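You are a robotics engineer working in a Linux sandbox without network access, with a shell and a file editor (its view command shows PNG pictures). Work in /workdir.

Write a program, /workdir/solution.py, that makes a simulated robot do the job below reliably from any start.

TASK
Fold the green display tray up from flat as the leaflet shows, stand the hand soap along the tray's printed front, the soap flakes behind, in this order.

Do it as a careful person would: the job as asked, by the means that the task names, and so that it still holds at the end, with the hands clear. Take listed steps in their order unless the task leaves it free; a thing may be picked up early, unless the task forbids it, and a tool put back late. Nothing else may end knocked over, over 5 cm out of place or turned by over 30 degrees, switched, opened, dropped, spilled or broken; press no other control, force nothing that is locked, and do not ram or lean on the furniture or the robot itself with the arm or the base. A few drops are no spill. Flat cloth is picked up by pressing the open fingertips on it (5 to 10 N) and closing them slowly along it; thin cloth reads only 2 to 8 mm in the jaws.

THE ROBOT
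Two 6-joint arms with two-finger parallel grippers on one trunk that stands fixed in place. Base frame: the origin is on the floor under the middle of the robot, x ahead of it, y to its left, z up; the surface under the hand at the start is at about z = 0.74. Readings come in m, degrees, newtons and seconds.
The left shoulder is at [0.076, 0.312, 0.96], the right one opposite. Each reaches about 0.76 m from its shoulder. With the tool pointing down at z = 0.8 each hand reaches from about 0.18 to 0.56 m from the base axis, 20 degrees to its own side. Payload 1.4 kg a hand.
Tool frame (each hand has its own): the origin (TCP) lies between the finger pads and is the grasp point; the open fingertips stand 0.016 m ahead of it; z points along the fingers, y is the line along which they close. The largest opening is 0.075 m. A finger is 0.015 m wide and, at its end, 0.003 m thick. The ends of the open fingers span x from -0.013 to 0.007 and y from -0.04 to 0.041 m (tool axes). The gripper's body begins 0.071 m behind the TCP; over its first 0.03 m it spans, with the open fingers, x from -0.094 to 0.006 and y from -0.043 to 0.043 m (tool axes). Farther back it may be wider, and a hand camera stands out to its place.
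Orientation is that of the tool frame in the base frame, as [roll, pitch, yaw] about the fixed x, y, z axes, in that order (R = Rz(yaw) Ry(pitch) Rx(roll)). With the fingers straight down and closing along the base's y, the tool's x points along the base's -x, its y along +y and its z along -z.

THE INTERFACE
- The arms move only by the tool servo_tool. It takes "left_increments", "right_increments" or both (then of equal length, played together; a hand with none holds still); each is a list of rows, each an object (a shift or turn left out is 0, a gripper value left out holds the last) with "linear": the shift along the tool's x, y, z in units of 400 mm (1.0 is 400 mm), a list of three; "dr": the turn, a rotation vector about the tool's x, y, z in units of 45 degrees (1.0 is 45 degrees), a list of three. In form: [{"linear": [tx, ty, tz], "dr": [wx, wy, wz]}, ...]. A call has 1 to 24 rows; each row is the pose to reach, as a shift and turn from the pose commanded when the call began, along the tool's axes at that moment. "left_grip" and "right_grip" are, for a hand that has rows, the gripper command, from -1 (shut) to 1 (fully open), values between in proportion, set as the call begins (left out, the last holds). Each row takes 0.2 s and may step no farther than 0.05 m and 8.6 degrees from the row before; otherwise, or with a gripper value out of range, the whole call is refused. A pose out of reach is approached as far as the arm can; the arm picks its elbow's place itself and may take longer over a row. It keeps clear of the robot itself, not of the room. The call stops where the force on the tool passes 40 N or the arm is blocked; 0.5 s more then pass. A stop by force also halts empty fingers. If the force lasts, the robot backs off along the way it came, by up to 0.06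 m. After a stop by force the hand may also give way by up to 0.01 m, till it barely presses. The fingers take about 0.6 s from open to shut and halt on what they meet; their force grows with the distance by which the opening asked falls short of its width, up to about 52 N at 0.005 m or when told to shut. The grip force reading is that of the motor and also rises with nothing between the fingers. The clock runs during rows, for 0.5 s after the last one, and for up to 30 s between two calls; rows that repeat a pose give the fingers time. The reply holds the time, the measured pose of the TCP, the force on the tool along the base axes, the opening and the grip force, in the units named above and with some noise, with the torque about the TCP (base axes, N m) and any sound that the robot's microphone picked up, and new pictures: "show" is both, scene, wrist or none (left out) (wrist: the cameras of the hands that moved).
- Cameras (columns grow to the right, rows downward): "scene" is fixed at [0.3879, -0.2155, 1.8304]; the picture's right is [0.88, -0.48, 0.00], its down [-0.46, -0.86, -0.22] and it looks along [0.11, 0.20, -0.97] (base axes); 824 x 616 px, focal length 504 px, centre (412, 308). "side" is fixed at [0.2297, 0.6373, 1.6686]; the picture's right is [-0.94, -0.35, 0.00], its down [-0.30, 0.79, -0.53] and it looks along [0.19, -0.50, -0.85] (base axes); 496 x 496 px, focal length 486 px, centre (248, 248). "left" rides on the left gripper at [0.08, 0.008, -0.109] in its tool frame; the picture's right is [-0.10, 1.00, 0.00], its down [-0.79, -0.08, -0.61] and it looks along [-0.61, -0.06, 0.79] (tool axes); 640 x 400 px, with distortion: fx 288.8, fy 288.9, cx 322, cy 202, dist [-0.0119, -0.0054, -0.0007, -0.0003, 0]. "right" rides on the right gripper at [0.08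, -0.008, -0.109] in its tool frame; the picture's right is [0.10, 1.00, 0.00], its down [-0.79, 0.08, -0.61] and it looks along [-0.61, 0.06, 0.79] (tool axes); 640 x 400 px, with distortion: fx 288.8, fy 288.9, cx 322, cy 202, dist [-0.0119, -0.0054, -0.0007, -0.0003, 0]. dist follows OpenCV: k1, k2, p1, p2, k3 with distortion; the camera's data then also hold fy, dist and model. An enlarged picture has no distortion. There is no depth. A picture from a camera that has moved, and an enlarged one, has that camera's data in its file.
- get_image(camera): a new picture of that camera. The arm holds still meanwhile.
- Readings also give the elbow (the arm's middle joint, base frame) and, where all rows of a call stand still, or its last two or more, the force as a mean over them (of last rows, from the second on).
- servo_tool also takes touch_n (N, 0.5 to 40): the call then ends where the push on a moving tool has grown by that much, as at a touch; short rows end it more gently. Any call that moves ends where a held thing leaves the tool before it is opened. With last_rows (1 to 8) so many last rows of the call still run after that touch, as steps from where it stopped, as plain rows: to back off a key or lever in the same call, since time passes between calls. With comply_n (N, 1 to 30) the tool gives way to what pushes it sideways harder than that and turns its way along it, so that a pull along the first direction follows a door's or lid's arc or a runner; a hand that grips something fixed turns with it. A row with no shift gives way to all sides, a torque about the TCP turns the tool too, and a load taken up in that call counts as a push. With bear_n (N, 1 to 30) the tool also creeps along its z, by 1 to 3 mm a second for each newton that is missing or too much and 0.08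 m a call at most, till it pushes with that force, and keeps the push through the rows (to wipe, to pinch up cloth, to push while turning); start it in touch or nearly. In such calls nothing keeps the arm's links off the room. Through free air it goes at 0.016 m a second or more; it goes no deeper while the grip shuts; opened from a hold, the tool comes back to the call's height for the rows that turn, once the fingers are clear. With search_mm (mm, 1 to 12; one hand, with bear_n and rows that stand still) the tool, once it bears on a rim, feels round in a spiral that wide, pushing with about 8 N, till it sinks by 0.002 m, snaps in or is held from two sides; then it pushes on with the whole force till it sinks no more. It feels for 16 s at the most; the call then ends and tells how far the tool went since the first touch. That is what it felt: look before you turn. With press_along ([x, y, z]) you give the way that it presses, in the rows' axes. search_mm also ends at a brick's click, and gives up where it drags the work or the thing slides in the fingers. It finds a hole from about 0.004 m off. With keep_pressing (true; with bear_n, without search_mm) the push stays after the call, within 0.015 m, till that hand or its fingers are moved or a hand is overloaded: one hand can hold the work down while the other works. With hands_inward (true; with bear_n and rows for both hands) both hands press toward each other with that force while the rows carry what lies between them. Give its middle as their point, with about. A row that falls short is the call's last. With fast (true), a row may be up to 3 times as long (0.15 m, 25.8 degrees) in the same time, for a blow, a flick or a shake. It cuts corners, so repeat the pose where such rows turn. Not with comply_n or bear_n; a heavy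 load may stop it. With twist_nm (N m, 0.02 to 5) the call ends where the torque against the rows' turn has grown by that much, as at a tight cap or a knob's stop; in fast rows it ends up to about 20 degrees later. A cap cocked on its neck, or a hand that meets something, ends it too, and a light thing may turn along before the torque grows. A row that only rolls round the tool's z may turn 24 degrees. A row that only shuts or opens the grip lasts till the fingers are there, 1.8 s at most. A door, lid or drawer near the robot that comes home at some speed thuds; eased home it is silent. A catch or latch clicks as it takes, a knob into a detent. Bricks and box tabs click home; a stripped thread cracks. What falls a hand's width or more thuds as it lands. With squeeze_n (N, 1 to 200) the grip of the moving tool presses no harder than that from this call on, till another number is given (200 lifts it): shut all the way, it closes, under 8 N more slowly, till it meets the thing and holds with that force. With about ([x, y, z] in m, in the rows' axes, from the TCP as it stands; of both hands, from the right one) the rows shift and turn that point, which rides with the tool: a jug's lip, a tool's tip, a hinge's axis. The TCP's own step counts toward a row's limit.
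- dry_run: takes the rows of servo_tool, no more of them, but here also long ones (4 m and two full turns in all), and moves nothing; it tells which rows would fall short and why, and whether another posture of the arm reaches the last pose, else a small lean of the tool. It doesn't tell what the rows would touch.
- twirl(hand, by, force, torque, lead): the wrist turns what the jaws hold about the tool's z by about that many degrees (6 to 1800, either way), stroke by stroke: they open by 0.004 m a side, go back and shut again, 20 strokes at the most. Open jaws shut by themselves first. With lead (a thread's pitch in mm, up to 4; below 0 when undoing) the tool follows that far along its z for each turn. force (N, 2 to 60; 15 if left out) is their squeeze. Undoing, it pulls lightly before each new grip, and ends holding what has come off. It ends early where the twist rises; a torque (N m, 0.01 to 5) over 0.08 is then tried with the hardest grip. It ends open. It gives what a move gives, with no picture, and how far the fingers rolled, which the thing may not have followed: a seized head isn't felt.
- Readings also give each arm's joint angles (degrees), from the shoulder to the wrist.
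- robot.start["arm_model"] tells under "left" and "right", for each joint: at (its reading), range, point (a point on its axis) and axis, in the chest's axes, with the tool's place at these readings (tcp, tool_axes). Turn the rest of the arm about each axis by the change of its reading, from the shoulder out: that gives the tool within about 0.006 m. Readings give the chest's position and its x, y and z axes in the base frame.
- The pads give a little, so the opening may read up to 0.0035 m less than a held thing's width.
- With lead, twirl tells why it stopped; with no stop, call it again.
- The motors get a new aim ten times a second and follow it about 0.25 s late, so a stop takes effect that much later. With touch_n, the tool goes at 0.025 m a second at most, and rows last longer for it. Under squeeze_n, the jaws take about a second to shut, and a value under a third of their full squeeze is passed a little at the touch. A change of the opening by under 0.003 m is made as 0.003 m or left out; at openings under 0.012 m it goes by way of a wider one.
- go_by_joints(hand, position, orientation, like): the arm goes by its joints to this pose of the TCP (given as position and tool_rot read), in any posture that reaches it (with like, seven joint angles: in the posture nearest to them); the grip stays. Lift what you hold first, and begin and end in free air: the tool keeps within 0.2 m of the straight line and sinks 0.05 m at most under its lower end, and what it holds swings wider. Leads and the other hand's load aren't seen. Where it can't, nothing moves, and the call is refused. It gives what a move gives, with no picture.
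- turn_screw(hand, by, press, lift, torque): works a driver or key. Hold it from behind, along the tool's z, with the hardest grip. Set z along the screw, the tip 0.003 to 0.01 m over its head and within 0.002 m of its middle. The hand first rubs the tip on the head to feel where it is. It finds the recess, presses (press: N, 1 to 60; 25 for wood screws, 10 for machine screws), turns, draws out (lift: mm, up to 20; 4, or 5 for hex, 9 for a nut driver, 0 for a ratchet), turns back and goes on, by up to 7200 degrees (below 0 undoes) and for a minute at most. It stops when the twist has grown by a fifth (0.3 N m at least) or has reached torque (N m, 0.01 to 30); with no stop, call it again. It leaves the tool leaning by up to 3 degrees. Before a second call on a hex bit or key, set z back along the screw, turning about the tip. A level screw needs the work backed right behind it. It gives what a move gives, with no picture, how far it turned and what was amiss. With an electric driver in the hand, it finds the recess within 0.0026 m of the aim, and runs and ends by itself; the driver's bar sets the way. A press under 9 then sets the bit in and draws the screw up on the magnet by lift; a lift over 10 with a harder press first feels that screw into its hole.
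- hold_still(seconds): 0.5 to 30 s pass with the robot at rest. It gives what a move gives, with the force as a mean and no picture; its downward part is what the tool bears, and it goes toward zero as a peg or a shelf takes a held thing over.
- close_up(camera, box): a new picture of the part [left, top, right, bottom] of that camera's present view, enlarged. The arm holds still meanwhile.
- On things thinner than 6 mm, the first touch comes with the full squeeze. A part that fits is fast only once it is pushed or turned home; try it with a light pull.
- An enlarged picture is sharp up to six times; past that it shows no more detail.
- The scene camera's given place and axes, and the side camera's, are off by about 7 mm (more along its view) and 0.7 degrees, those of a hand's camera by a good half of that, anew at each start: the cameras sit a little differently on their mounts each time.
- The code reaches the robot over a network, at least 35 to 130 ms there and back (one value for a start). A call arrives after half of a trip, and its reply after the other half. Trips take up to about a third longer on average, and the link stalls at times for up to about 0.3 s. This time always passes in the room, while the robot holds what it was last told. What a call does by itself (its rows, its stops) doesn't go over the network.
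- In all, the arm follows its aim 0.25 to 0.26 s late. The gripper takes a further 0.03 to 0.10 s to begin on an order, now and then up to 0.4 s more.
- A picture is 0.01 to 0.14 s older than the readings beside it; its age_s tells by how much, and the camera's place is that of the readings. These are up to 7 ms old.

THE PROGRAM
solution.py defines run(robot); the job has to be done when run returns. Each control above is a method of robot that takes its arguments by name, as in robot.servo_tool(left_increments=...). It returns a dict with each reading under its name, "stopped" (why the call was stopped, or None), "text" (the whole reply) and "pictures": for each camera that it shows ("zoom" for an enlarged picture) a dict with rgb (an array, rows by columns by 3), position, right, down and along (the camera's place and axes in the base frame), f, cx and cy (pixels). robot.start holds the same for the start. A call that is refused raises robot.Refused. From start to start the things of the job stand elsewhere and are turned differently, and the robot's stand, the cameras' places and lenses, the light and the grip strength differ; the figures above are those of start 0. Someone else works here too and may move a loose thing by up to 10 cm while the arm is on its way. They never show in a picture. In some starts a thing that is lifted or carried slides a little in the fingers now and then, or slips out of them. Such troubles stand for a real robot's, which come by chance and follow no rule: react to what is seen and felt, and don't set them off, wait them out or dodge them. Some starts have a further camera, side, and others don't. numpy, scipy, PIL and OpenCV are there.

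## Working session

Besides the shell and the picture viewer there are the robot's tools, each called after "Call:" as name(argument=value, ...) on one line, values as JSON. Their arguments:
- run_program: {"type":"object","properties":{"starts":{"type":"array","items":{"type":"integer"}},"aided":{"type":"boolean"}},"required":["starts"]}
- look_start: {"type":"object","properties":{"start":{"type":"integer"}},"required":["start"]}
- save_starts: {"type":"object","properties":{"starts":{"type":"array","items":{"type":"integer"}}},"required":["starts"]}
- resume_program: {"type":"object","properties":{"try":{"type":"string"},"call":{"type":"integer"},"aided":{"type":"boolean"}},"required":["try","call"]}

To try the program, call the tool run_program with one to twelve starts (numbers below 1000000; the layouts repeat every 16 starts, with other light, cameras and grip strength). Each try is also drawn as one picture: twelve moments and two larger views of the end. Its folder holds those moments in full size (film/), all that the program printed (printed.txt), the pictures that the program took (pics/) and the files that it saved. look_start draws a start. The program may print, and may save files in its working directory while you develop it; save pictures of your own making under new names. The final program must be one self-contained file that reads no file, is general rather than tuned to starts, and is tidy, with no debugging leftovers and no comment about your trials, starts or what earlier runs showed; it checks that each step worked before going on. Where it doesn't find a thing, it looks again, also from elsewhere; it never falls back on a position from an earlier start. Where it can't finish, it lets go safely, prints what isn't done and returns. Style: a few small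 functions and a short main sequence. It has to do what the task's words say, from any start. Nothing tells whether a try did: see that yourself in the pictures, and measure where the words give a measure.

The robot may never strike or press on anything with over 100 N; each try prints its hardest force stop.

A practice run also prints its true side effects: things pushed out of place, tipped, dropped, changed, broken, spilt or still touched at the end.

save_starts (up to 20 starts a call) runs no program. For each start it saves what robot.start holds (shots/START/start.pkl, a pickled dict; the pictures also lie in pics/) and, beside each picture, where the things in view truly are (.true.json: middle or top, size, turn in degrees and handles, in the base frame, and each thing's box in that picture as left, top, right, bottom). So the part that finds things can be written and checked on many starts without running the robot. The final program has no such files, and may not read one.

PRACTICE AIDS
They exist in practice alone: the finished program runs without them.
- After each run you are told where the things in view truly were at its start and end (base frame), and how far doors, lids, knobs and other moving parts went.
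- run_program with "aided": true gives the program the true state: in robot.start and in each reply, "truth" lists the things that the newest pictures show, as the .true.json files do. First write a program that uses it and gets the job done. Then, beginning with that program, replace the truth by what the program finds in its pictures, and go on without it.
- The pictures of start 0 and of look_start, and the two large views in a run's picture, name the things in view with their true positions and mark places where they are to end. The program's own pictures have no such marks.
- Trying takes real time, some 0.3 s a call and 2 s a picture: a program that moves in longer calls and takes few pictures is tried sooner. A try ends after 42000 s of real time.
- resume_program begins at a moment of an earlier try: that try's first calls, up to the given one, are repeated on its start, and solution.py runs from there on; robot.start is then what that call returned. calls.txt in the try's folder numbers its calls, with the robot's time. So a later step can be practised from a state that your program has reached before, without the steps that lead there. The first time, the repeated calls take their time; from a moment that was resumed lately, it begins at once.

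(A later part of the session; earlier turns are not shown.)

```bash
cd /workdir && cat src/h_fold.py src/i_main.py
```

```text
# ---------------------------------------------------------------- making room

def wall_place(world):
    """Where the long walls are raised: aslant, so that one hand can lean far to both sides."""
    x = max(0.37, world.edge + 0.11)
    return np.array([x, 0, np.copysign(30 + 250 * (x - 0.37), world.tray.place[2])])


def end_place(world):
    return np.array([max(0.38, world.edge + 0.085), 0, 0])


def free_of_work(world, route):
    """How far each spot of the table is from where the tray goes along a route and the hands work on it."""
    tray, taken = world.tray, np.zeros(GRID.shape[:2], np.uint8)
    outline = apply(inv(tray.T), tray.corners()) * (1.15, 1.08, 1)
    places = [tray.place] + route
    areas = [np.vstack([apply(on_table(*(a + (b - a) * s)), outline) for s in (k / 4, k / 4 + 0.25)])
             for a, b in zip(places, places[1:]) for k in range(4)]
    areas += [apply(on_table(*place), cuboid((-0.19, 0.19), (-0.2, 0.2), [0])) for place in route]
    areas += [apply(on_table(*route[-1]), cuboid((-0.12, 0.13), (-0.45, 0.45), [0]))]
    for area in areas:
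        cv2.fillConvexPoly(taken, cv2.convexHull(np.c_[cells(area)[::-1]].astype(np.int32)), 1)
    return depth_in(1 - taken)


def ready(world, *route):
    """Make room for the work at some places; tells whether the tray stands at the first, else moves it there."""
    tray = world.tray
    walls = [side for side in (-1, 1) if tray['wall', side] > 60]
    route = list(route) if walls else [np.r_[route[0][:2], tray.place[2]], *route]
    free = free_of_work(world, route)
    while in_the_way := [box for box in world.boxes if free[cells(box.corners())].min() == 0]:
        if not any(move_aside(world, box, free - 0.01) for box in sorted(in_the_way, key=lambda box: box.T[0, 3])):
            raise Trouble('the boxes cannot be moved out of the way')
    if (np.abs(tray.place - route[0]) < (0.025, 0.025, 8)).all():
        return True
    if walls:
        pull_by_wall(world, walls, route[0])
    else:
        drag(world, route[0])


def approach(world, arm, T, grip):
    arm.go(T, grip=grip)
    peek(world, arm, world.tray)


def pin(arm, T, force):
    arm.settle(raised(T, 0.015), 0.002)
    arm.glide(T, (T, -force * Z), pace=(0.005, 6))


def unpin(arm, height):
    T = arm.target
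    arm.glide((T, 0), (raised(T, height), 0))


def drag(world, goal):
    """Press two fingertips on the flat blank and slide it to a goal; this cannot turn it."""
    tray, sides = world.tray, sorted(SIGNS, key=lambda side: -side * (world.tray.place[2] + goal[2]))
    for pitch, side in itertools.product((0, 10, 20), sides):
        arm, touch = world.arms[side], astride(pose(rot(Z, 90), (-0.02, 0.04 * side, 0)), 1, 0, CARD, 0, 0, pitch)
        if can_reach(arm, [tray.T @ touch, raised(tray.T @ touch, 0.08), on_table(*goal) @ touch]):
            break
    else:
        raise Trouble('the tray is out of reach')
    arm.other.travel(ASIDE)
    approach(world, arm, raised(tray.T @ touch, 0.08), grip=OPEN)
    pin(arm, tray.T @ touch, 12)
    pull = (on_table(*goal) - tray.T)[:3, 3]
    arm.glide(on_table(*goal) @ touch, push=-12 * Z + 4 * pull / max(np.linalg.norm(pull), 0.02), pace=(0.01, 4))
    tray.place = goal.copy()
    unpin(arm, 0.06)


# ---------------------------------------------------------------- the long walls

def stroke(arm, hinge, way, span, top):
    """Pin the card with one fingertip, catch the flap's edge with the other and rock the hand to bend the crease."""
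    inset = OPEN - span - 0.007

    def at(lean, width=OPEN, lift=0.0):
        return astride(hinge, way, -inset, lift, lean, -width / 2)

    arm.settle(at(-2, lift=0.012), 0.002)
    arm.contact = np.array([0, -way * 0.018, TIP])
    arm.glide(at(-2), (at(-2), -17 * Z), pace=(0.004, 6))
    arm.glide(at(-2, span + inset - 0.003), hold=3, grip=span + inset - 0.003, squeeze_n=22)
    arm.glide(at(0, arm.width), at(4, arm.width), at(top, arm.width - 0.003), pace=(0.02, 2), grip=0.04, squeeze_n=11)
    arm.robot.hold_still(seconds=5)
    arm.glide(at(8), push=-14 * Z, pace=(0.02, 4), grip=OPEN, squeeze_n=200)
    arm.glide((at(-2), -3 * Z), (at(-2, lift=0.012), 0))
    arm.contact = TIP * Z


def most_lean(arm, at, limit):
    """The largest lean, up to a limit of either sign, for which the arm reaches at(lean) clear of the trunk."""
    return next((lean for lean in np.linspace(limit, 0, 11) if can_reach(arm, [at(lean)])), 0)


def wall_hinge(arm, side):
    """Where an arm works on a wall's crease, in the tray frame, and the way that keeps its camera outside."""
    return pose(np.c_[side * X, side * Y, Z], (side * HALF_WIDTH, 0.06 * arm.side, CARD)), arm.side * side


def grip_wall(arm, hinge, way, angle, lean):
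    """Slip a finger under a wall that has begun to rise and shut the hand on its faces; tells at what radius."""
    edge = WALL * np.array([cosd(angle), sind(angle)])
    depth = min(0.018, edge[1] / cosd(lean))
    x, z = edge + depth * np.array([sind(lean), -cosd(lean)])
    near = min(0.03, depth * cosd(angle - lean) / sind(angle - lean) + 0.008)
    under = astride(hinge, way, x + 0.012, z, lean, 0.025)
    arm.glide(under @ pose(p=-(depth + 0.012) * Z), grip=0.05)
    arm.settle(within=0.002)
    arm.glide(under, pace=(0.008, 6))
    arm.glide(astride(hinge, way, x + 0.002, z, lean, near / 2), grip=near, hold=2)
    arm.glide(hold=4, grip=0, squeeze_n=45)
    if not 0.001 < arm.width < 0.005:
        raise Trouble('a wall was not gripped')
    return WALL - depth


def let_wall_go(arm):
    arm.glide(arm.T, push=0, grip=0.05, squeeze_n=200, hold=2)
    arm.glide(arm.target @ pose(p=-0.04 * Z))


def pull_by_wall(world, walls, goal):
    """Pinch a standing wall and slide and turn the tray to a goal."""
    tray, sides = world.tray, sorted(SIGNS, key=lambda side: -side * (world.tray.place[2] + goal[2]))
    for side, wall in itertools.product(sides, walls):
        arm = world.arms[side]
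        frame, way = wall_hinge(arm, wall)
        hold = astride(frame, way, 0, WALL - 0.018)
        if can_reach(arm, [tray.T @ hold, raised(tray.T @ hold, 0.06), on_table(*goal) @ hold]):
            break
    else:
        raise Trouble('the tray is out of reach')
    arm.other.travel(ASIDE)
    approach(world, arm, raised(tray.T @ hold, 0.06), grip=OPEN)
    grip_wall(arm, tray.T @ frame, way, tray['wall', wall], 0)
    arm.glide(tray.T @ hold, on_table(*goal) @ hold, push=-2 * Z, pace=(0.01, 4))
    tray.place = goal.copy()
    let_wall_go(arm)


def raise_wall(world, side):
    """Bend a long wall up till a finger fits under it; then pinch it and roll it well past upright."""
    tray, place = world.tray, wall_place(world)
    if not ready(world, place, end_place(world)):
        return
    arm, angle = world.arms[np.sign(place[2])], tray['wall', side]
    frame, way = wall_hinge(arm, side)
    out = most_lean(arm, lambda lean: astride(tray.T @ frame, way, 0.065, 0.03, lean, 0.025), -20)
    arm.other.travel(ASIDE)
    approach(world, arm, astride(tray.T @ frame, way, 0.02, 0.075), grip=OPEN)
    if angle - out < 40:
        top = most_lean(arm, lambda lean: astride(tray.T @ frame, way, -0.016, 0, lean, -0.03), min(45, 16 + 2 * angle))
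        tray.hoped = {('wall', side): angle + 9}
        return stroke(arm, tray.T @ frame, way, WALL, top)
    tray.hoped, out = {('wall', side): 84}, max(out, min(0, angle - 55))
    radius = grip_wall(arm, tray.T @ frame, way, angle, out)

    def at(lean):
        return astride(tray.T @ frame, way, -radius * sind(lean), radius * cosd(lean), lean)

    arm.glide(at(out), push=-4 * Z, hold=3)
    tray.place = place
    top = most_lean(arm, at, 50 if angle < 65 else 55)
    arm.glide(at(out), push=-2 * Z)
    arm.glide(*map(at, np.linspace(out, top, 9)), push=-9 * Z, pace=(0.01, 7))
    arm.robot.hold_still(seconds=15)
    arm.glide(*map(at, np.linspace(top, -3, 9)), push=-3 * Z)
    let_wall_go(arm)


# ---------------------------------------------------------------- the ears and the ends

EAR_IN = 65     # degrees from which an ear counts as folded


def end_frame(tray, end, across, along=HALF_LENGTH, z=0.0):
    return tray.T @ pose(np.c_[end * Y, -end * X, Z], (across, end * along, z))


def hold_floor(world, end, back, force):
    """Pin the floor with the other hand's shut fingers, `back` from the middle and leaning away from an end."""
    def at(z):
        return astride(end_frame(world.tray, end, -0.02, -back), end, 0, z, 25)

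    arm = world.arms[-end]
    arm.other.travel(ASIDE)
    approach(world, arm, at(0.09), grip=0)
    pin(arm, at(CARD), force)
    return arm


def fold_ear(world, arm, side, end):
    """Sweep an ear inward with one finger and pinch it flat against its wall."""
    tray = world.tray

    def at(x, y, z=0.026, width=0.045):
        hinge = tray.T @ pose(np.c_[side * X, side * Y, Z], (side * HALF_WIDTH, end * y, 0))
        return astride(hinge, side * end, WALL * cosd(tray['wall', side]) + x, z, 0, -width / 2, 38)

    arm.go(at(0.022, 0.15, 0.065), 0.1 if abs(arm.T[1, 3] - tray.place[1]) < 0.2 else CLEAR, grip=0.045)
    arm.settle(within=0.003)
    out, tray.hoped['ear', side, end] = WALL * cosd(tray['wall', side]), 88
    arm.glide(at(0.022, 0.15), at(-0.012, 0.15), at(-0.027, 0.132), at(-0.03, 0.105), at(-0.024, 0.072), pace=(0.01, 6))
    arm.glide(at(-out, 0.072, width=0), hold=5, grip=0, squeeze_n=25)
    note('  ear', arm.width)
    pinched = arm.width
    arm.glide(at(-out - 0.068, 0.072, width=0.068), grip=0.068, squeeze_n=200, pace=(0.012, 6))
    arm.glide(raised(arm.target, 0.05))
    if pinched < 0.005:
        raise Trouble('an ear was missed')


def fold_ears(world, end):
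    if ready(world, end_place(world)):
        holder = hold_floor(world, end, 0.045, 13)
        for side in SIGNS[::-1]:
            if world.tray['ear', side, end] < EAR_IN:
                fold_ear(world, holder.other, side, end)
        unpin(holder, 0.07)


def close_end(world, end):
    """Crease an end flap till a finger fits under it; then roll it over the ears and lock it."""
    tray, arm = world.tray, world.arms[end]
    if not ready(world, end_place(world)):
        return
    holder = hold_floor(world, end, 0.01, 16)
    if tray.faces()[1 + FLAPS.index(('inner', end)), :, 2].max() < TABLE + 0.012:
        hinge = end_frame(tray, end, -0.003, TOP_HINGE, CARD)
        arm.go(astride(hinge, end, 0.02, 0.04), grip=OPEN)
        tray.hoped = {('inner', end): tray['inner', end] + 12}
        for _ in range(2):
            stroke(arm, hinge, end, FLAP_END - TOP_HINGE, 27)
        unpin(holder, 0.07)
    else:
        tray.hoped = {('outer', end): 90, ('top', end): 85, ('inner', end): 95}
        roll_end(arm, tray, end)
        lock_end(holder, tray, end)


def finger_at(tray, end, x, z, lean, across=28, push=(0, 0)):
    """A shut hand leaning outward, at millimetres from an end's lower crease, and its push."""
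    hinge = end_frame(tray, end, across / 1000)
    return astride(hinge, end, x / 1000, z / 1000, -lean), hinge[:3, :3] @ (push[0], 0, push[1])


def roll_end(arm, tray, end):
    """Plough under an end flap, carry it up and over, and stay pressing on its top."""
    def through(*points, pace):
        arm.glide(*[finger_at(tray, end, *point) for point in points], pace=(pace, 6))

    arm.go(finger_at(tray, end, 128, 30, 44, 0)[0], grip=0)
    arm.settle(within=0.002)
    through((125, 2, 44, 0, (0, -4)), (103, 2, 44, 0, (-3, -3)), pace=0.008)
    note('  under', (1000 * arm.lag).round())
    through((96, 25, 44, 0), (76, 52, 46, 10), (41, 71, 54, 20), (3, 76, 65, 28, (-2, 0)), pace=0.01)
    through((-8, 68, 72, 28, (-5, -2)), (-13, 62, 72, 28, (-5, -6)), (-13, 58, 72, 28, (-4, -16)), pace=0.005)
    note('  pressed', (1000 * arm.lag).round())
    if arm.lag[2] < -0.009:
        raise Trouble('the finger did not get under an end flap')


def lock_end(arm, tray, end):
    """While the other hand presses on its top, pinch the inner wall toward the outer till the tabs click home."""
    hinge, presser = end_frame(tray, end, -0.02), arm.other

    def at(x, z, width, down=0, lean=0):
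        return astride(hinge, end, x / 1000, z / 1000, lean, width / 2000, 35), -down * Z

    def press(force):
        presser.glide(push=hinge[:3, :3] @ (-3, 0, -force))

    unpin(arm, 0.07)
    arm.glide(at(-25, 95, 45, lean=10), at(10, 80, 45), pace=(0.015, 6), grip=0.045)
    arm.settle(within=0.002)
    arm.glide(at(10, 40, 45, 2), at(8, 22, 45, 3), pace=(0.008, 6))
    arm.clicks = presser.clicks = 0
    press(10)
    for x, z, width in ((4, 14, 28), (2, 12, 18)):
        arm.glide(at(x, z, width, 2), grip=width / 1000, pace=(0.004, 6), hold=2)
    press(16)
    for width in (15, 12, 0):
        arm.glide(at(1.5, 12, max(width, 9), 1), grip=width / 1000, hold=3)
    note('  lock', arm.width, arm.clicks + presser.clicks)
    presser.glide(finger_at(tray, end, -13, 62, 72), finger_at(tray, end, 10, 80, 65), finger_at(tray, end, 70, 110, 45))
    arm.glide(at(10, 14, 30), grip=0.03, hold=2)
    arm.glide(at(10, 80, 30))


# ---------------------------------------------------------------- the job

TRIES = 14


def wall_is_up(world, side):
    tray = world.tray
    return tray['wall', side] > (70 if max(tray['ear', side, end] for end in SIGNS) > EAR_IN else 78)


def front_is_known(world):
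    return world.tray.front


def ears_are_in(world, end):
    return all(world.tray['ear', side, end] > EAR_IN for side in SIGNS)


def end_is_closed(world, end):
    return world.tray['outer', end] > 80 and world.tray['top', end] + world.tray['inner', end] > 155


JOB = [('raise the near wall', wall_is_up, raise_wall, -1),
       ('raise the far wall', wall_is_up, raise_wall, 1),
       ('find the printed front', front_is_known, find_front),
       ('fold the left ears in', ears_are_in, fold_ears, 1),
       ('fold the right ears in', ears_are_in, fold_ears, -1),
       ('roll the left end over', end_is_closed, close_end, 1),
       ('roll the right end over', end_is_closed, close_end, -1)]
JOB += [(f'stand {kind} box {k + 1} in the tray', in_berth, stand_in_tray, kind, k)
        for kind, count in COUNTS.items() for k in range(count)]


def let_go(world):
    """Stand a box that is still held on the table, open both hands and lift them off the work."""
    for arm in world.arms_in_turn():
        arm.contact = TIP * Z
        for box in [box for box in world.boxes if box.holder is arm]:
            spot = next(free_spots(world, arm, box), None)
            if arm.width > box.size[1] - 0.008 and spot is not None:
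                flip = 180 * (abs(wrap(yaw_of(spot) - yaw_of(box.T))) > 90)
                set_down(world, arm, box, spot @ pose(rot(Z, flip)))
            else:
                world.boxes.remove(box)
        arm.load = 0
        arm.swing(arm.q, grip=min(arm.width + 0.02, OPEN), squeeze_n=200, hold=2)
        back = arm.solve(arm.T @ pose(p=-0.04 * Z), arm.q, lever=0.05)[0]
        arm.swing(*arm.lifted(back, 0.1))


def attempt(world, step, *arguments):
    """Carry out a step; tells whether it went without trouble."""
    try:
        step(world, *arguments)
        return True
    except (Trouble, world.robot.Refused) as trouble:
        print('Trouble:', trouble)
        if step is not let_go:
            any(attempt(world, let_go) for _ in range(3))
        return False


def next_step(world):
    return next((entry for entry in JOB if not entry[1](world, *entry[3:])), None)


def work(world):
    """Look the work over and do the first thing that is not done, until all is or one thing will not go."""
    tries = dict.fromkeys(JOB, 0)
    while any(attempt(world, survey) for _ in range(2)) and (entry := next_step(world)) and tries[entry] < TRIES:
        tries[entry] += 1
        note('==', entry[0])
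        attempt(world, *entry[2:])


def run(robot):
    world = World(robot)
    for arm in world.arms.values():
        arm.get_in_step()
    if any(attempt(world, explore) for _ in range(4)):
        work(world)
    undone = JOB[JOB.index(next_step(world)):] if next_step(world) else []
    print('Not done: ' + '; '.join(entry[0] for entry in undone) if undone else 'The tray is folded and filled.')
```

```bash
cd /workdir && cat src/a_geom.py src/b_blank.py src/d_arm.py
```

```text
"""Fold the display tray from its flat blank and stand the soap and the soap flakes in it."""
import contextlib
import copy
import itertools

import cv2
import numpy as np
from scipy.spatial.transform import Rotation

X, Y, Z = np.eye(3)
TABLE = 0.74
SIGNS = (1, -1)


class Trouble(Exception):
    """A step that cannot be carried out."""


# ---------------------------------------------------------------- geometry

def sind(deg):
    return np.sin(np.radians(deg))


def cosd(deg):
    return np.cos(np.radians(deg))


def wrap(deg, period=360):
    return (deg + period / 2) % period - period / 2


def unit(v):
    return np.asarray(v, float) / np.linalg.norm(v)


def rot(axis, deg):
    return cv2.Rodrigues(np.asarray(axis, float) * np.radians(deg))[0]


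def rotvec(R):
    return Rotation.from_matrix(R).as_rotvec()


def pose(R=np.eye(3), p=(0, 0, 0)):
    T = np.eye(4)
    T[:3, :3], T[:3, 3] = R, p
    return T


def on_table(x, y, yaw):
    return pose(rot(Z, yaw), (x, y, TABLE))


def yaw_of(T):
    return np.degrees(np.arctan2(T[1, 0], T[0, 0]))


def inv(T):
    return pose(T[:3, :3].T, -T[:3, :3].T @ T[:3, 3])


def apply(T, points):
    return np.asarray(points, float) @ T[:3, :3].T + T[:3, 3]


def raised(T, dz):
    return pose(T[:3, :3], T[:3, 3] + dz * Z)


def nudged(T, x):
    """A pose shifted by x[:3] and turned in place by x[3:] degrees."""
    return pose(rot(x[3:], 1) @ T[:3, :3], T[:3, 3] + x[:3])


def blend(A, B, s):
    turn = cv2.Rodrigues(rotvec(A[:3, :3].T @ B[:3, :3]) * s)[0]
    return pose(A[:3, :3] @ turn, A[:3, 3] + (B[:3, 3] - A[:3, 3]) * s)


def apart(A, B):
    """Distance in metres and in degrees between two poses."""
    return np.array([np.linalg.norm(A[:3, 3] - B[:3, 3]),
                     np.degrees(np.linalg.norm(rotvec(A[:3, :3].T @ B[:3, :3])))])


def cuboid(*spans):
    return np.array(list(itertools.product(*spans)), float)


def gaps(points, thing):
    """How far these points lie outside the box round a thing."""
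    corners, points = apply(inv(thing.T), thing.corners()), apply(inv(thing.T), points)
    return np.linalg.norm(points - np.clip(points, corners.min(0), corners.max(0)), axis=-1)


def clearance(parts, things):
    """The least gap between some convex parts and some things."""
    points = np.vstack([(part[:, None] + part).reshape(-1, 3) / 2 for part in parts])
    return min(gaps(points, thing).min() for thing in things)


# ---------------------------------------------------------------- the blank
# Tray frame: origin on the table under the floor's middle, x across the tray, y along it.
# A flap is named by its kind and by the signs of the sides that it lies on.

CARD = 0.003
HALF_WIDTH, HALF_LENGTH, WALL = 0.0615, 0.1084, 0.052
EAR_HINGE, TOP_HINGE, INNER_HINGE, FLAP_END = 0.105, 0.1613, 0.1681, 0.2184


def rectangle(x0, x1, y0, y1):
    return np.array([(x0, y0), (x1, y0), (x1, y1), (x0, y1)], float)


def blank_panels():
    """Each panel's parent, hinge point, hinge axis and outline, as they lie flat."""
    panels = {'floor': (None, None, None, rectangle(-HALF_WIDTH, HALF_WIDTH, -HALF_LENGTH, HALF_LENGTH))}
    ear = np.array([(112, 105), (109.7, 136), (96.3, 161.5), (67, 161.5), (64, 158), (64, 105)]) / 1000
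    inner = np.array([(-0.0587, INNER_HINGE), (0.0587, INNER_HINGE), (0.0558, FLAP_END), (-0.0558, FLAP_END)])
    for s in SIGNS:
        panels['wall', s] = ('floor', s * HALF_WIDTH * X, -s * Y,
                             rectangle(HALF_WIDTH, HALF_WIDTH + WALL, -0.1054, 0.1054) * (s, 1))
    for e in SIGNS:
        for s in SIGNS:
            panels['ear', s, e] = (('wall', s), e * EAR_HINGE * Y, e * X, ear * (s, e))
        panels['outer', e] = ('floor', e * HALF_LENGTH * Y, e * X,
                              rectangle(-0.0628, 0.0628, HALF_LENGTH, TOP_HINGE) * (1, e))
        panels['top', e] = (('outer', e), e * TOP_HINGE * Y, e * X,
                            rectangle(-0.0587, 0.0587, TOP_HINGE, INNER_HINGE) * (1, e))
        panels['inner', e] = (('top', e), e * INNER_HINGE * Y, e * X, inner * (1, e))
    return panels


PANELS = blank_panels()
FLAPS = list(PANELS)[1:]
SLOTS = [rectangle(0.0195, 0.045, 0.0992, 0.1037) * (s, e) for s in SIGNS for e in SIGNS]


def panel_poses(angles):
    """Where each panel's middle plane stands in the tray frame, given the angles of the flaps."""
    poses = {'floor': pose(p=CARD / 2 * Z)}
    for name, angle in zip(FLAPS, angles):
        parent, point, axis, _ = PANELS[name]
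        R = rot(axis, angle)
        poses[name] = poses[parent] @ pose(R, point - R @ point)
    return np.array(list(poses.values()))


def inside(outline, points):
    """Which of the plane points lie in a convex outline."""
    along = np.roll(outline, -1, 0) - outline
    d = points[:, None] - outline
    cross = along[:, 0] * d[..., 1] - along[:, 1] * d[..., 0]
    return (cross >= 0).all(1) | (cross <= 0).all(1)


def rim(outline, outward=1):
    """Rows of x, y and the outward direction, every 4 mm along an outline."""
    rows = []
    for a, b in zip(outline, np.roll(outline, -1, 0)):
        n = max(1, round(np.linalg.norm(b - a) / 0.004))
        out = unit([b[1] - a[1], a[0] - b[0]])
        out *= outward * np.sign(out @ (a - outline.mean(0)))
        rows += [np.r_[a + (b - a) * (k + 0.5) / n, out] for k in range(n)]
    return rows


OUTLINES = [panel[3] for panel in PANELS.values()]
CORNERS = np.array([np.pad(np.pad(outline, ((0, 6 - len(outline)), (0, 0)), 'edge'), ((0, 0), (0, 1)))
                    for outline in OUTLINES])
RIMS = [(k, row) for k, outline in enumerate(OUTLINES) for row in rim(outline)]
RIMS += [(0, row) for slot in SLOTS for row in rim(slot, -1)]
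RIM_PANEL, RIM = map(np.array, zip(*RIMS))


# ---------------------------------------------------------------- the arms

DOWN = np.diag([-1.0, 1.0, -1.0])
OPEN, TIP = 0.075, 0.016
CLEAR = 0.19    # height of the tool over the table at which it passes over the boxes
JOINTS = [0, 1, 3, 4, 5, 6]
NEUTRAL, ASIDE = np.array([(0.0, 20, 82, 78, 90, 0), (-75, 20, 82, 78, 90, 0)])
STIFFNESS = np.radians([70, 70, 70, 10, 10, 10])    # N m for each degree that a joint trails its command
SLACK = np.array([0.3, 1.15, 0.75, 0.7, 0.8, 0.8])  # degrees by which friction holds a joint back


def hand_parts(width):
    """Convex parts of the hand, as points in the tool frame: the two fingers, the body, the camera and the wrist."""
    finger = np.array([(6, 0, 16), (6, 4, 16), (-9, 0, 16), (-9, 4, 16), (-22, 0, 0), (-22, 7, 0), (6, 27, -52),
                       (6, 0, -72), (6, 27, -72), (-60, 0, -45), (-94, 0, -58), (-94, 24, -72)]) / 1000
    blocks = [cuboid((-94, 12), (-45, 45), (-62, -105)), cuboid((55, 105), (-28, 28), (-95, -135)),
              cuboid((-85, 5), (-42, 42), (-105, -225))]
    return [(finger + width / 2 * Y) * (1, s, 1) for s in SIGNS] + [block / 1000 for block in blocks]


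class Arm:
    """One arm. Poses are true ones: `offset` holds what the joints' readings are off by, as last seen."""

    contact = TIP * Z   # where on the tool it pushes

    def __init__(self, robot, side):
        name = 'left' if side > 0 else 'right'
        self.robot, self.name, self.side = robot, name, side
        model = robot.start['arm_model'][name]
        chest = pose(np.array(robot.start['chest axes']).T, robot.start['chest position'])
        self.zero, self.limits = np.array(model['at'])[JOINTS], np.array(model['range'])[JOINTS]
        self.points = apply(chest, np.array(model['point'])[JOINTS])
        self.axes = np.array([unit(a) for a in np.array(model['axis'])[JOINTS] @ chest[:3, :3].T])
        U, _, Vt = np.linalg.svd(np.array(model['tool_axes']).T)
        self.tool = chest @ pose(U @ Vt, model['tcp'])
        self.offset, self.usual_offset, self.slack = np.zeros(6), np.zeros(6), np.array([SLACK, SLACK])
        self.read(robot.start)
        self.mount = inv(self.chain(self.reading)[0]) @ Picture(robot.start['pictures'][name]).T
        self.mount_error, self.load, self.clicks = np.zeros(6), 0, 0
        self.forget_command()

    # kinematics

    def chain(self, q):
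        """The tool's pose and the joints' points and axes at these joint angles."""
        T, points, axes = np.eye(4), [], []
        for point, axis, turn in zip(self.points, self.axes, q - self.zero):
            points.append(T[:3, :3] @ point + T[:3, 3])
            axes.append(T[:3, :3] @ axis)
            R = rot(axis, turn)
            T = T @ pose(R, point - R @ point)
        return T @ self.tool, np.array(points), np.array(axes)

    def solve(self, T, q, rounds=40, margin=1.0, lever=0.2):
        """Joint angles near q for a tool pose, and the distance by which they miss it (turns count by `lever`)."""
        low, high = self.limits[:, 0] + margin, self.limits[:, 1] - margin
        for _ in range(rounds):
            at, points, axes = self.chain(q)
            error = np.r_[T[:3, 3] - at[:3, 3], lever * cv2.Rodrigues(T[:3, :3] @ at[:3, :3].T)[0].ravel()]
            J = np.r_[np.cross(axes, at[:3, 3] - points).T, lever * axes.T]
            for _ in range(2):
                step = np.degrees(J.T @ np.linalg.solve(J @ J.T + 1e-4 * np.eye(6), error))
                J = J * ~((q <= low) & (step < 0) | (q >= high) & (step > 0))
            if np.abs(step).max() < 0.005:
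                break
            q = np.clip(q + step * min(1, 25 / np.abs(step).max()), low, high)
        return q, np.linalg.norm(error)

    def posture(self, T, **options):
        return self.solve(T, NEUTRAL, 80, margin=3, **options)

    def parts(self, q=None, width=None):
        """Convex parts of the hand and the forearm, where they are or would be."""
        T, points, _ = self.chain(self.q if q is None else q)
        forearm = (points[[2, 3], None] + cuboid(*[(-0.035, 0.035)] * 3)).reshape(-1, 3)
        return [apply(T, part) for part in hand_parts(width or self.width)] + [forearm]

    @property
    def q(self):
        return self.reading + self.offset

    @property
    def T(self):
        return self.chain(self.q)[0]

    @property
    def target(self):
        return self.chain(self.aim + self.offset)[0]

    @property
    def lag(self):
        return apply(self.T, TIP * Z) - apply(self.target, TIP * Z)

    # commands

    def read(self, reply):
        turn = Rotation.from_euler('xyz', reply[self.name + '_tool_rot'], degrees=True).as_matrix()
        angles = np.array(reply[self.name + '_joint angles'])[JOINTS]
        self.reading = self.solve(pose(turn, reply[self.name + '_position']), angles, margin=-3)[0]
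        self.width = reply[self.name + '_grip_width']
        self.force = np.array(reply[self.name + '_contact_force'])
        self.reply = reply

    def forget_command(self):
        self.aim, self.commanded = self.reading, self.chain(self.reading)[0]
        self.heading, self.push = np.zeros(6), np.zeros(3)

    def get_in_step(self):
        """In free air, give the arm a known commanded pose, which the rows are relative to."""
        T = self.chain(self.reading)[0]
        self.read(self.robot.go_by_joints(
            hand=self.name, position=T[:3, 3].tolist(), like=np.insert(self.reading, 2, 0).tolist(),
            orientation=Rotation.from_matrix(T[:3, :3]).as_euler('xyz', degrees=True).tolist()))
        self.forget_command()
        self.commanded = T

    def push_again(self, reply):
        """A stop of either arm slackens both: go on pushing as before."""
        T, push = self.target, self.push
        self.read(reply)
        self.forget_command()
        if push.any():
            self.glide((T, push))

    def command(self, q, push):
        """The pose to command so that the soft arm comes to joint angles q and pushes with this force."""
        aim = q - self.offset
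        self.heading = np.clip(self.heading + (aim - self.aim) / 0.1, -1, 1)
        self.aim, self.push = aim, push
        T, points, axes = self.chain(aim)
        torque = np.cross(axes, apply(T, self.contact) - points) @ (push + self.load * Z)
        lead = aim + np.where(self.heading > 0, *self.slack) * self.heading + torque / STIFFNESS
        return self.chain(np.clip(lead, self.limits[:, 0] + 0.3, self.limits[:, 1] - 0.3))[0]

    def play(self, steps, hold=1, grip=None, **options):
        """Run through (joint angles, push) steps, and stay at the last for `hold` rows."""
        rows = [self.commanded]
        for T in [self.command(q, push) for q, push in steps]:
            n = int(np.ceil((apart(rows[-1], T) / (0.048, 8.3)).max() + 1e-9))
            rows += [blend(rows[-1], T, (k + 1) / n) for k in range(n)]
        rows = rows[1:] + rows[-1:] * hold
        if grip is not None:
            options[self.name + '_grip'] = float(np.clip(2 * grip / OPEN - 1, -1, 1))
        for k in range(0, len(rows), 24):
            shifts = [inv(self.commanded) @ T for T in rows[k:k + 24]]
            options[self.name + '_increments'] = [
                {'linear': (D[:3, 3] / 0.4).tolist(), 'dr': (np.degrees(rotvec(D[:3, :3])) / 45).tolist()}
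                for D in shifts]
            self.read(self.robot.servo_tool(**options))
            self.clicks += sum(line.count('click') for line in self.reply['text'].splitlines() if 'heard' in line)
            if self.reply['stopped']:
                return self.stopped(steps, hold, options)
            if 'out of reach' in self.reply['text']:
                note('SHORT', self.name, [l[50:200] for l in self.reply['text'].split('\n') if 'out of reach' in l])
                self.get_in_step()
                raise Trouble(f'the {self.name} arm fell short of a pose')
            self.commanded = rows[k:k + 24][-1]

    def stopped(self, steps, hold, options):
        """Go on where a stop only tells that the card has moved in the jaws."""
        why = self.reply['stopped']
        note('STOP', why[:110])
        self.forget_command()
        self.other.push_again(self.reply)
        if self.load or 'left the tool' not in why:
            raise Trouble(why)
        done = np.argmin([np.abs(q - self.q).sum() for q, _ in steps])
        self.play(steps[done:], hold, **options)

    def glide(self, *stops, push=None, pace=(0.02, 6), **options):
        """Move the tool in straight lines through poses, or (pose, push) pairs; with none, stay in place."""
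        q, T0, push0, steps = self.aim + self.offset, self.target, self.push, []
        for stop in stops or [self.target]:
            T, push1 = stop if isinstance(stop, tuple) else (stop, push0 if push is None else push)
            push1 = np.zeros(3) + push1
            n = int(np.ceil(max((apart(T0, T) / pace).max(), np.linalg.norm(push1 - push0) / 6, 0.1) - 1e-6))
            for k in range(1, n + 1):
                q, miss = self.solve(blend(T0, T, k / n), q)
                if miss > 0.004:
                    raise Trouble(f'the {self.name} arm cannot reach that far')
                steps.append((q, push0 + (push1 - push0) * k / n))
            T0, push0 = T, push1
        self.play(steps, **options)

    def swing(self, *postures, **options):
        """Move by the joints."""
        start, steps = self.aim + self.offset, []
        for q in postures:
            n = 1 + int(np.abs(q - start).max() / 7)
            steps += [(start + (q - start) * k / n, np.zeros(3)) for k in range(1, n + 1)]
            start = q
        self.play(steps, **options)

    def lifted(self, q, height):
        """Postures that take the tool straight up to a height, tilting it where it cannot keep its direction."""
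        T = self.chain(q)[0]
        postures = [q]
        for z in np.linspace(T[2, 3], max(T[2, 3], TABLE + height), 5)[1:]:
            postures.append(self.solve(raised(T, z - T[2, 3]), postures[-1], lever=0.03, margin=3)[0])
        return postures

    def travel(self, q, height=CLEAR, **options):
        """Go up, over everything on the table and down to a posture."""
        up, down = self.lifted(self.aim + self.offset, height), self.lifted(q, height)[::-1]
        over = [self.lifted(up[-1] + (down[0] - up[-1]) * s, height)[-1] for s in (0.25, 0.5, 0.75)]
        self.swing(*up[1:], *over, *down, **options)

    def go(self, T, height=CLEAR, **options):
        self.travel(self.posture(T, lever=0.05)[0], height, **options)

    def settle(self, T=None, within=0.001):
        """Take out what the tool, in free air, stands off its target by."""
        if T is not None:
            self.glide(T)
        for _ in range(3):
            lag = self.aim - self.reading
            self.slack += 0.6 * np.clip(lag, -0.6, 0.6) * [1 * (self.heading > 0.9), -1 * (self.heading < -0.9)]
            self.slack = np.clip(self.slack, 0.3 * SLACK, 1.8 * SLACK)
            if np.linalg.norm(self.lag) < within:
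                break
            self.heading = np.where(np.abs(lag) > 0.2 * SLACK, np.sign(lag), self.heading)
            self.glide(hold=0)

    # its camera

    @property
    def eye(self):
        return nudged(self.mount, self.mount_error)

    def picture(self, data=None):
        picture, reading = Picture(data or self.robot.get_image(camera=self.name)['pictures'][self.name]), self.reading
        picture.stand, picture.width = lambda: self.chain(reading + self.offset)[0] @ self.eye, self.width
        return picture
```

```bash
cd /workdir && cat src/c_vision.py src/e_tray.py
```

```text
# ---------------------------------------------------------------- pictures

class Picture:
    """A picture with its lens, its camera's pose and masks of the colours that matter."""

    def __init__(self, data):
        U, _, Vt = np.linalg.svd(np.c_[data['right'], data['down'], data['along']])
        given = pose(U @ Vt, data['position'])
        self.stand, self.nudge = lambda: given, np.zeros(6)
        self.f = np.array([data['f'], data.get('fy', data['f'])])
        self.centre = np.array([data['cx'], data['cy']]) - 0.5
        self.dist = np.array(data.get('dist', np.zeros(5)), float)
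        rgb = np.asarray(data['rgb'], np.float32)
        few = rgb[::4, ::4].reshape(-1, 3)
        grey = few[(np.ptp(few, axis=1) < 0.22 * few.max(1)) & (few.max(1) > 60)]
        neutral = np.median(grey, 0) if len(grey) > 100 else np.full(3, 128, np.float32)
        r, g, b = cv2.split(cv2.GaussianBlur(rgb / neutral, (0, 0), 0.7))
        self.light = (r + g + b) / 3
        green = (2 * g - r - b) / (r + g + b + 0.25)
        warm = (r - b) / (r + g + b + 0.25) + 0.025 * (self.light - 1)
        rough = cv2.morphologyEx(self.light, cv2.MORPH_GRADIENT, np.ones((3, 3))) > 0.1 * self.light
        self.levels = {'tray': 2 * g - r - b, 'soap': warm - 2 * np.maximum(green - 0.02, 0),
                       'flakes': -warm - np.maximum(green - 0.02, 0)}
        self.masks = {'tray': g - np.maximum(r, b) > 0.11 * (g + 0.06),
                      'soap': (warm > 0.025) & (green < 0.04) & (self.light > 0.3),
                      'flakes': (warm < np.where(self.light > 0.55, -0.028, -0.09)) & (green < 0.06),
                      'table': (np.hypot(warm, green) < 0.04) & (self.light > 0.5) & ~rough}
        self.blocked = np.zeros(g.shape, np.float32)

    @property
    def T(self):
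        return nudged(self.stand(), self.nudge)

    def project(self, points):
        """Pixels of points given in the camera's frame."""
        xy = points[..., :2] / np.maximum(points[..., 2:], 0.005)
        x, y = np.clip(xy[..., 0], -2, 2), np.clip(xy[..., 1], -2, 2)
        r2 = np.minimum(x * x + y * y, 2.5)
        k1, k2, p1, p2, k3 = self.dist
        tangential = np.stack([2 * p1 * x * y + p2 * (r2 + 2 * x * x), p1 * (r2 + 2 * y * y) + 2 * p2 * x * y], -1)
        return (xy * (1 + r2 * (k1 + r2 * (k2 + r2 * k3)))[..., None] + tangential) * self.f + self.centre

    def pixels(self, points):
        """Pixels of points given in the base frame."""
        return self.project(apply(inv(self.T), points))

    def rays(self, pixels):
        """Directions in the camera's frame that the pixels look along."""
        rays = np.c_[(pixels - self.centre) / self.f, np.ones(len(pixels))]
        for _ in range(3):
            rays[:, :2] -= (self.project(rays) - pixels) / self.f
        return rays

    def without(self, parts):
        """A copy in which whatever lies behind these convex parts counts as hidden."""
        picture = copy.copy(self)
        picture.blocked = self.blocked.copy()
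        for part in parts:
            part = apply(inv(self.T), part)
            if (part[:, 2] > 0.01).sum() > 2:
                hull = cv2.convexHull(self.project(part[part[:, 2] > 0.01]).astype(np.int32))
                cv2.fillConvexPoly(picture.blocked, hull, 1)
        return picture

    def shows(self, kind, points):
        """How much of a colour shows at these points: 0 to 1, or NaN where they are hidden."""
        pixels = self.pixels(points)
        shown = sample(self.masks[kind], pixels)
        return np.where(sample(self.blocked, pixels, 1.0) > 0.01, np.nan, shown)


def sample(image, pixels, border=0.0):
    grid = pixels.astype(np.float32).reshape(len(pixels), -1, 2)
    values = cv2.remap(image.astype(np.float32), grid[..., 0], grid[..., 1], cv2.INTER_LINEAR, borderValue=border)
    return values.reshape(pixels.shape[:-1])


def find_steps(picture, kind, pixels, normals, reach):
    """How far along each normal a colour ends (NaN where it doesn't), and which of the pixels are in view."""
    offsets = np.arange(-reach - 3, reach + 3.1, 0.5)
    lines = pixels[:, None] + normals[:, None] * offsets[:, None]
    level, mask = sample(picture.levels[kind], lines), sample(picture.masks[kind], lines)
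    hidden = sample(picture.blocked, lines, 1.0) > 0.01
    drop = level[:, 3:-9] + level[:, 4:-8] - level[:, 8:-4] - level[:, 9:-3]
    valid = (mask[:, :-12] > 0.9) & (np.minimum(mask[:, 10:-2], mask[:, 12:]) < 0.1)
    valid &= ~(hidden[:, :-12] | hidden[:, 6:-6] | hidden[:, 12:])
    in_view, offsets = ~hidden[:, len(offsets) // 2], offsets[6:-6]
    score = np.where(valid, drop, 0) * (1 - 0.5 * np.abs(offsets) / reach)
    near = np.clip(score.argmax(1), 2, len(offsets) - 3)[:, None] + np.arange(-2, 3)
    weight = np.maximum(np.take_along_axis(drop, near, 1), 1e-6) ** 2
    found = (weight * offsets[near]).sum(1) / weight.sum(1)
    return np.where((score.max(1) > 0) & in_view, found, np.nan), in_view


def match(picture, thing, reach):
    """A function that gives by how many pixels a thing's outline misses the edges found near it now."""
    points, normals = thing.outline(picture)
    if not len(normals):
        return lambda: np.zeros(0), 0
    pixels = picture.pixels(points())
    found, in_view = find_steps(picture, thing.kind, pixels, normals, reach)
    seen = pixels + normals * found[:, None]
    return lambda: ((picture.pixels(points()) - seen) * normals).sum(1)[np.isfinite(found)], in_view.sum()


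class Unknowns:
    """Arrays that a fit may change in place, each with the spread by which it may be off (0 where it is known)."""

    def __init__(self, *pairs):
        self.slots = [(array, k, spread) for array, spreads in pairs
                      for k, spread in enumerate(np.broadcast_to(spreads, len(array))) if spread]
        self.start = [array[k] for array, k, _ in self.slots]
        self.x = np.zeros(len(self.slots))

    def set(self, x):
        """Put each one x spreads from where it started."""
        for (array, k, spread), start, value in zip(self.slots, self.start, x):
            array[k] = start + spread * value


def fit(sightings, unknowns, reaches):
    """Fit the outlines of (picture, thing) pairs to the edges seen; tells what share of them then matches."""
    x = unknowns.x

    def errors(x):
        unknowns.set(x)
        return np.concatenate([error() for error, _ in matches])

    for reach in reaches:
        matches = [match(picture, thing, reach) for picture, thing in sightings]
        for _ in range(3):
            r = errors(x)
            J = np.stack([errors(x + d) - r for d in np.eye(len(x)) * 1e-3], 1) * 1e3
            scale = max(0.8, reach / 3)
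            w = 1 / (1 + (r / scale) ** 2) ** 2 / (1.5 + scale / 4) ** 2
            x -= np.linalg.solve(J.T @ (J * w[:, None]) + np.eye(len(x)), J.T @ (w * r) + x)
        unknowns.set(x)
    return (np.abs(errors(x)) < reaches[-1] / 2).sum() / max(sum(expected for _, expected in matches), 30)


def search(thing, pictures, unknowns):
    """Change the unknowns, in ever finer steps, so that a thing's faces cover its colour best."""
    votes = [cv2.resize((2 * picture.masks[thing.kind] - 1.0) * (1 - picture.blocked), None, fx=0.25, fy=0.25,
                        interpolation=cv2.INTER_AREA) for picture in pictures]

    def cover(x):
        unknowns.set(x)
        faces, total = thing.faces(), -2 * x @ x
        for picture, vote in zip(pictures, votes):
            canvas = np.zeros(vote.shape, np.uint8)
            for face in picture.pixels(faces):
                cv2.fillConvexPoly(canvas, (face * 4 - 6).astype(np.int32), 1, shift=4)
            total += vote[canvas > 0].sum()
        return total

    x = unknowns.x
    best = cover(x)
    for step in (1, 0.5, 0.25, 0.12, 0.06):
        while True:
            before = best
            for d in np.r_[np.eye(len(x)), -np.eye(len(x))] * step:
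                score = cover(x + d)
                if score > best:
                    best, x[:] = score, x + d
            if best == before:
                break
    return cover(x)


def chain_outline(picture, corners, path, count):
    """Points and pixel normals along edges (pairs of indices into corners()) that run clockwise in the picture."""
    first, second = np.repeat(path, count, 0).T
    share = np.tile((np.arange(count) + 0.5) / count, len(path))[:, None]
    along = picture.pixels(corners()[second]) - picture.pixels(corners()[first])
    normals = along[:, ::-1] * (1, -1) / (np.linalg.norm(along, axis=1, keepdims=True) + 1e-9)

    def points():
        at = corners()
        return at[first] * (1 - share) + at[second] * share
    return points, normals


# ---------------------------------------------------------------- the things

class Tray:
    """Where the tray was seen (x, y, yaw), its hinge angles, and the angles that the last work should have left."""

    kind = 'tray'

    def __init__(self, place):
        self.place, self.angles = np.array(place, float), np.zeros(len(FLAPS))
        self.hoped, self.front = {}, None

    @property
    def T(self):
        return on_table(*self.place)

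    def __getitem__(self, flap):
        return self.angles[FLAPS.index(flap)]

    def faces(self):
        return np.array([apply(P, corners) for P, corners in zip(self.T @ panel_poses(self.angles), CORNERS)])

    def corners(self):
        return self.faces().reshape(-1, 3)

    def outline(self, picture):
        """The rim points of the green faces that show against something else, and their pixel normals."""
        poses = inv(picture.T) @ self.T @ panel_poses(self.angles)
        facing = -np.sign((poses[:, :3, 2] * poses[:, :3, 3]).sum(1)) * CARD / 2
        flat = np.c_[RIM[:, :2], facing[RIM_PANEL], np.ones(len(RIM))]

        def seen(shift):
            return np.einsum('nij,nj->ni', poses[RIM_PANEL, :3], flat + np.c_[shift, np.zeros((len(RIM), 2))])

        def green(pixels):
            rays, hit = picture.rays(pixels), np.zeros(len(pixels), bool)
            for k, (P, corners) in enumerate(zip(poses, CORNERS)):
                eye, local = inv(P)[:3, 3], rays @ P[:3, :3]
                depth = (facing[k] - eye[2]) / (local[:, 2] + 1e-12)
                at = eye[:2] + depth[:, None] * local[:, :2]
                holes = [inside(slot, at) for slot in SLOTS] if k == 0 else [False]
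                hit |= inside(corners[:, :2], at) & (depth > 0) & ~np.any(holes, 0)
            return hit

        out = 1e-4 * RIM[:, 2:]
        pixels = picture.project(seen(0 * out))
        normals = (picture.project(seen(out[:, ::-1] * (1, -1))) - pixels)[:, ::-1] * (1, -1)
        normals /= np.linalg.norm(normals, axis=1, keepdims=True) + 1e-12
        normals *= np.sign(((picture.project(seen(out)) - pixels) * normals).sum(1))[:, None]
        keep = ((seen(0 * out)[:, 2] > 0.03) & ~green(pixels + normals) & ~green(pixels + 3 * normals)
                & green(pixels - 3 * normals))
        return lambda: np.einsum('nij,nj->ni', (self.T @ panel_poses(self.angles))[RIM_PANEL[keep], :3],
                                 flat[keep]), normals[keep]


SIZES = {'soap': np.array([0.062, 0.052, 0.080]), 'flakes': np.array([0.094, 0.056, 0.125])}
COUNTS = {'soap': 3, 'flakes': 2}


class Box:
    """A box's kind and the pose of its middle, which rides with its holder: a hand, the tray or nothing."""

    def __init__(self, kind, T):
        self.kind, self.size = kind, SIZES[kind]
        self.holder, self.base, self.shift = None, T, np.zeros(6)

    @property
    def local(self):
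        return nudged(self.base, self.shift)

    @property
    def T(self):
        return self.holder.T @ self.local if self.holder else self.local

    def give_to(self, holder, T=None):
        T = self.T if T is None else T
        self.holder, self.base, self.shift = holder, inv(holder.T) @ T if holder else T, np.zeros(6)

    def corners(self):
        return apply(self.T, cuboid(*[(-0.5, 0.5)] * 3) * self.size)

    def faces(self):
        return self.corners()[[(0, 1, 3, 2), (4, 5, 7, 6), (0, 1, 5, 4), (2, 3, 7, 6), (0, 2, 6, 4), (1, 3, 7, 5)],]

    def outline(self, picture):
        hull = cv2.convexHull(picture.pixels(self.corners()).astype(np.float32), returnPoints=False).ravel()
        return chain_outline(picture, self.corners, np.c_[hull, np.roll(hull, -1)], 14)


def standing(kind, x, y, yaw):
    return raised(on_table(x, y, yaw), SIZES[kind][2] / 2)


class Fingers:
    """The outline of a hand's fingers, which shows where its camera truly sits."""

    kind = 'fingers'
    PROFILE = np.array([(5, 22.8, -46), (5, 15.5, -28.7), (5, 8.3, -11.4), (5, 5.9, 2.1), (5, 3.5, 15.7),
                        (5, 0.6, 15.7), (-7.5, 0.9, 16), (-21.1, 0.9, 0), (-33.8, 0.9, -20)]) / 1000

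    def __init__(self, arm):
        self.arm = arm

    def outline(self, picture):
        corners = np.vstack([(self.PROFILE + picture.width / 2 * Y) * (1, s, 1) for s in SIGNS])
        n = len(self.PROFILE)
        path = [(k + 1, k) for k in range(n - 1)] + [(n + k, n + k + 1) for k in range(n - 1)]

        def placed():
            return apply(picture.T @ inv(self.arm.eye), corners)

        finger = np.median(sample(picture.light, picture.pixels(placed()[[1, n + 1]] * 0.6 + placed()[[8, n + 8]] * 0.4)))
        picture.levels[self.kind], picture.masks[self.kind] = -picture.light, picture.light < 1.4 * finger + 0.08
        return chain_outline(picture, placed, path, 6)
```

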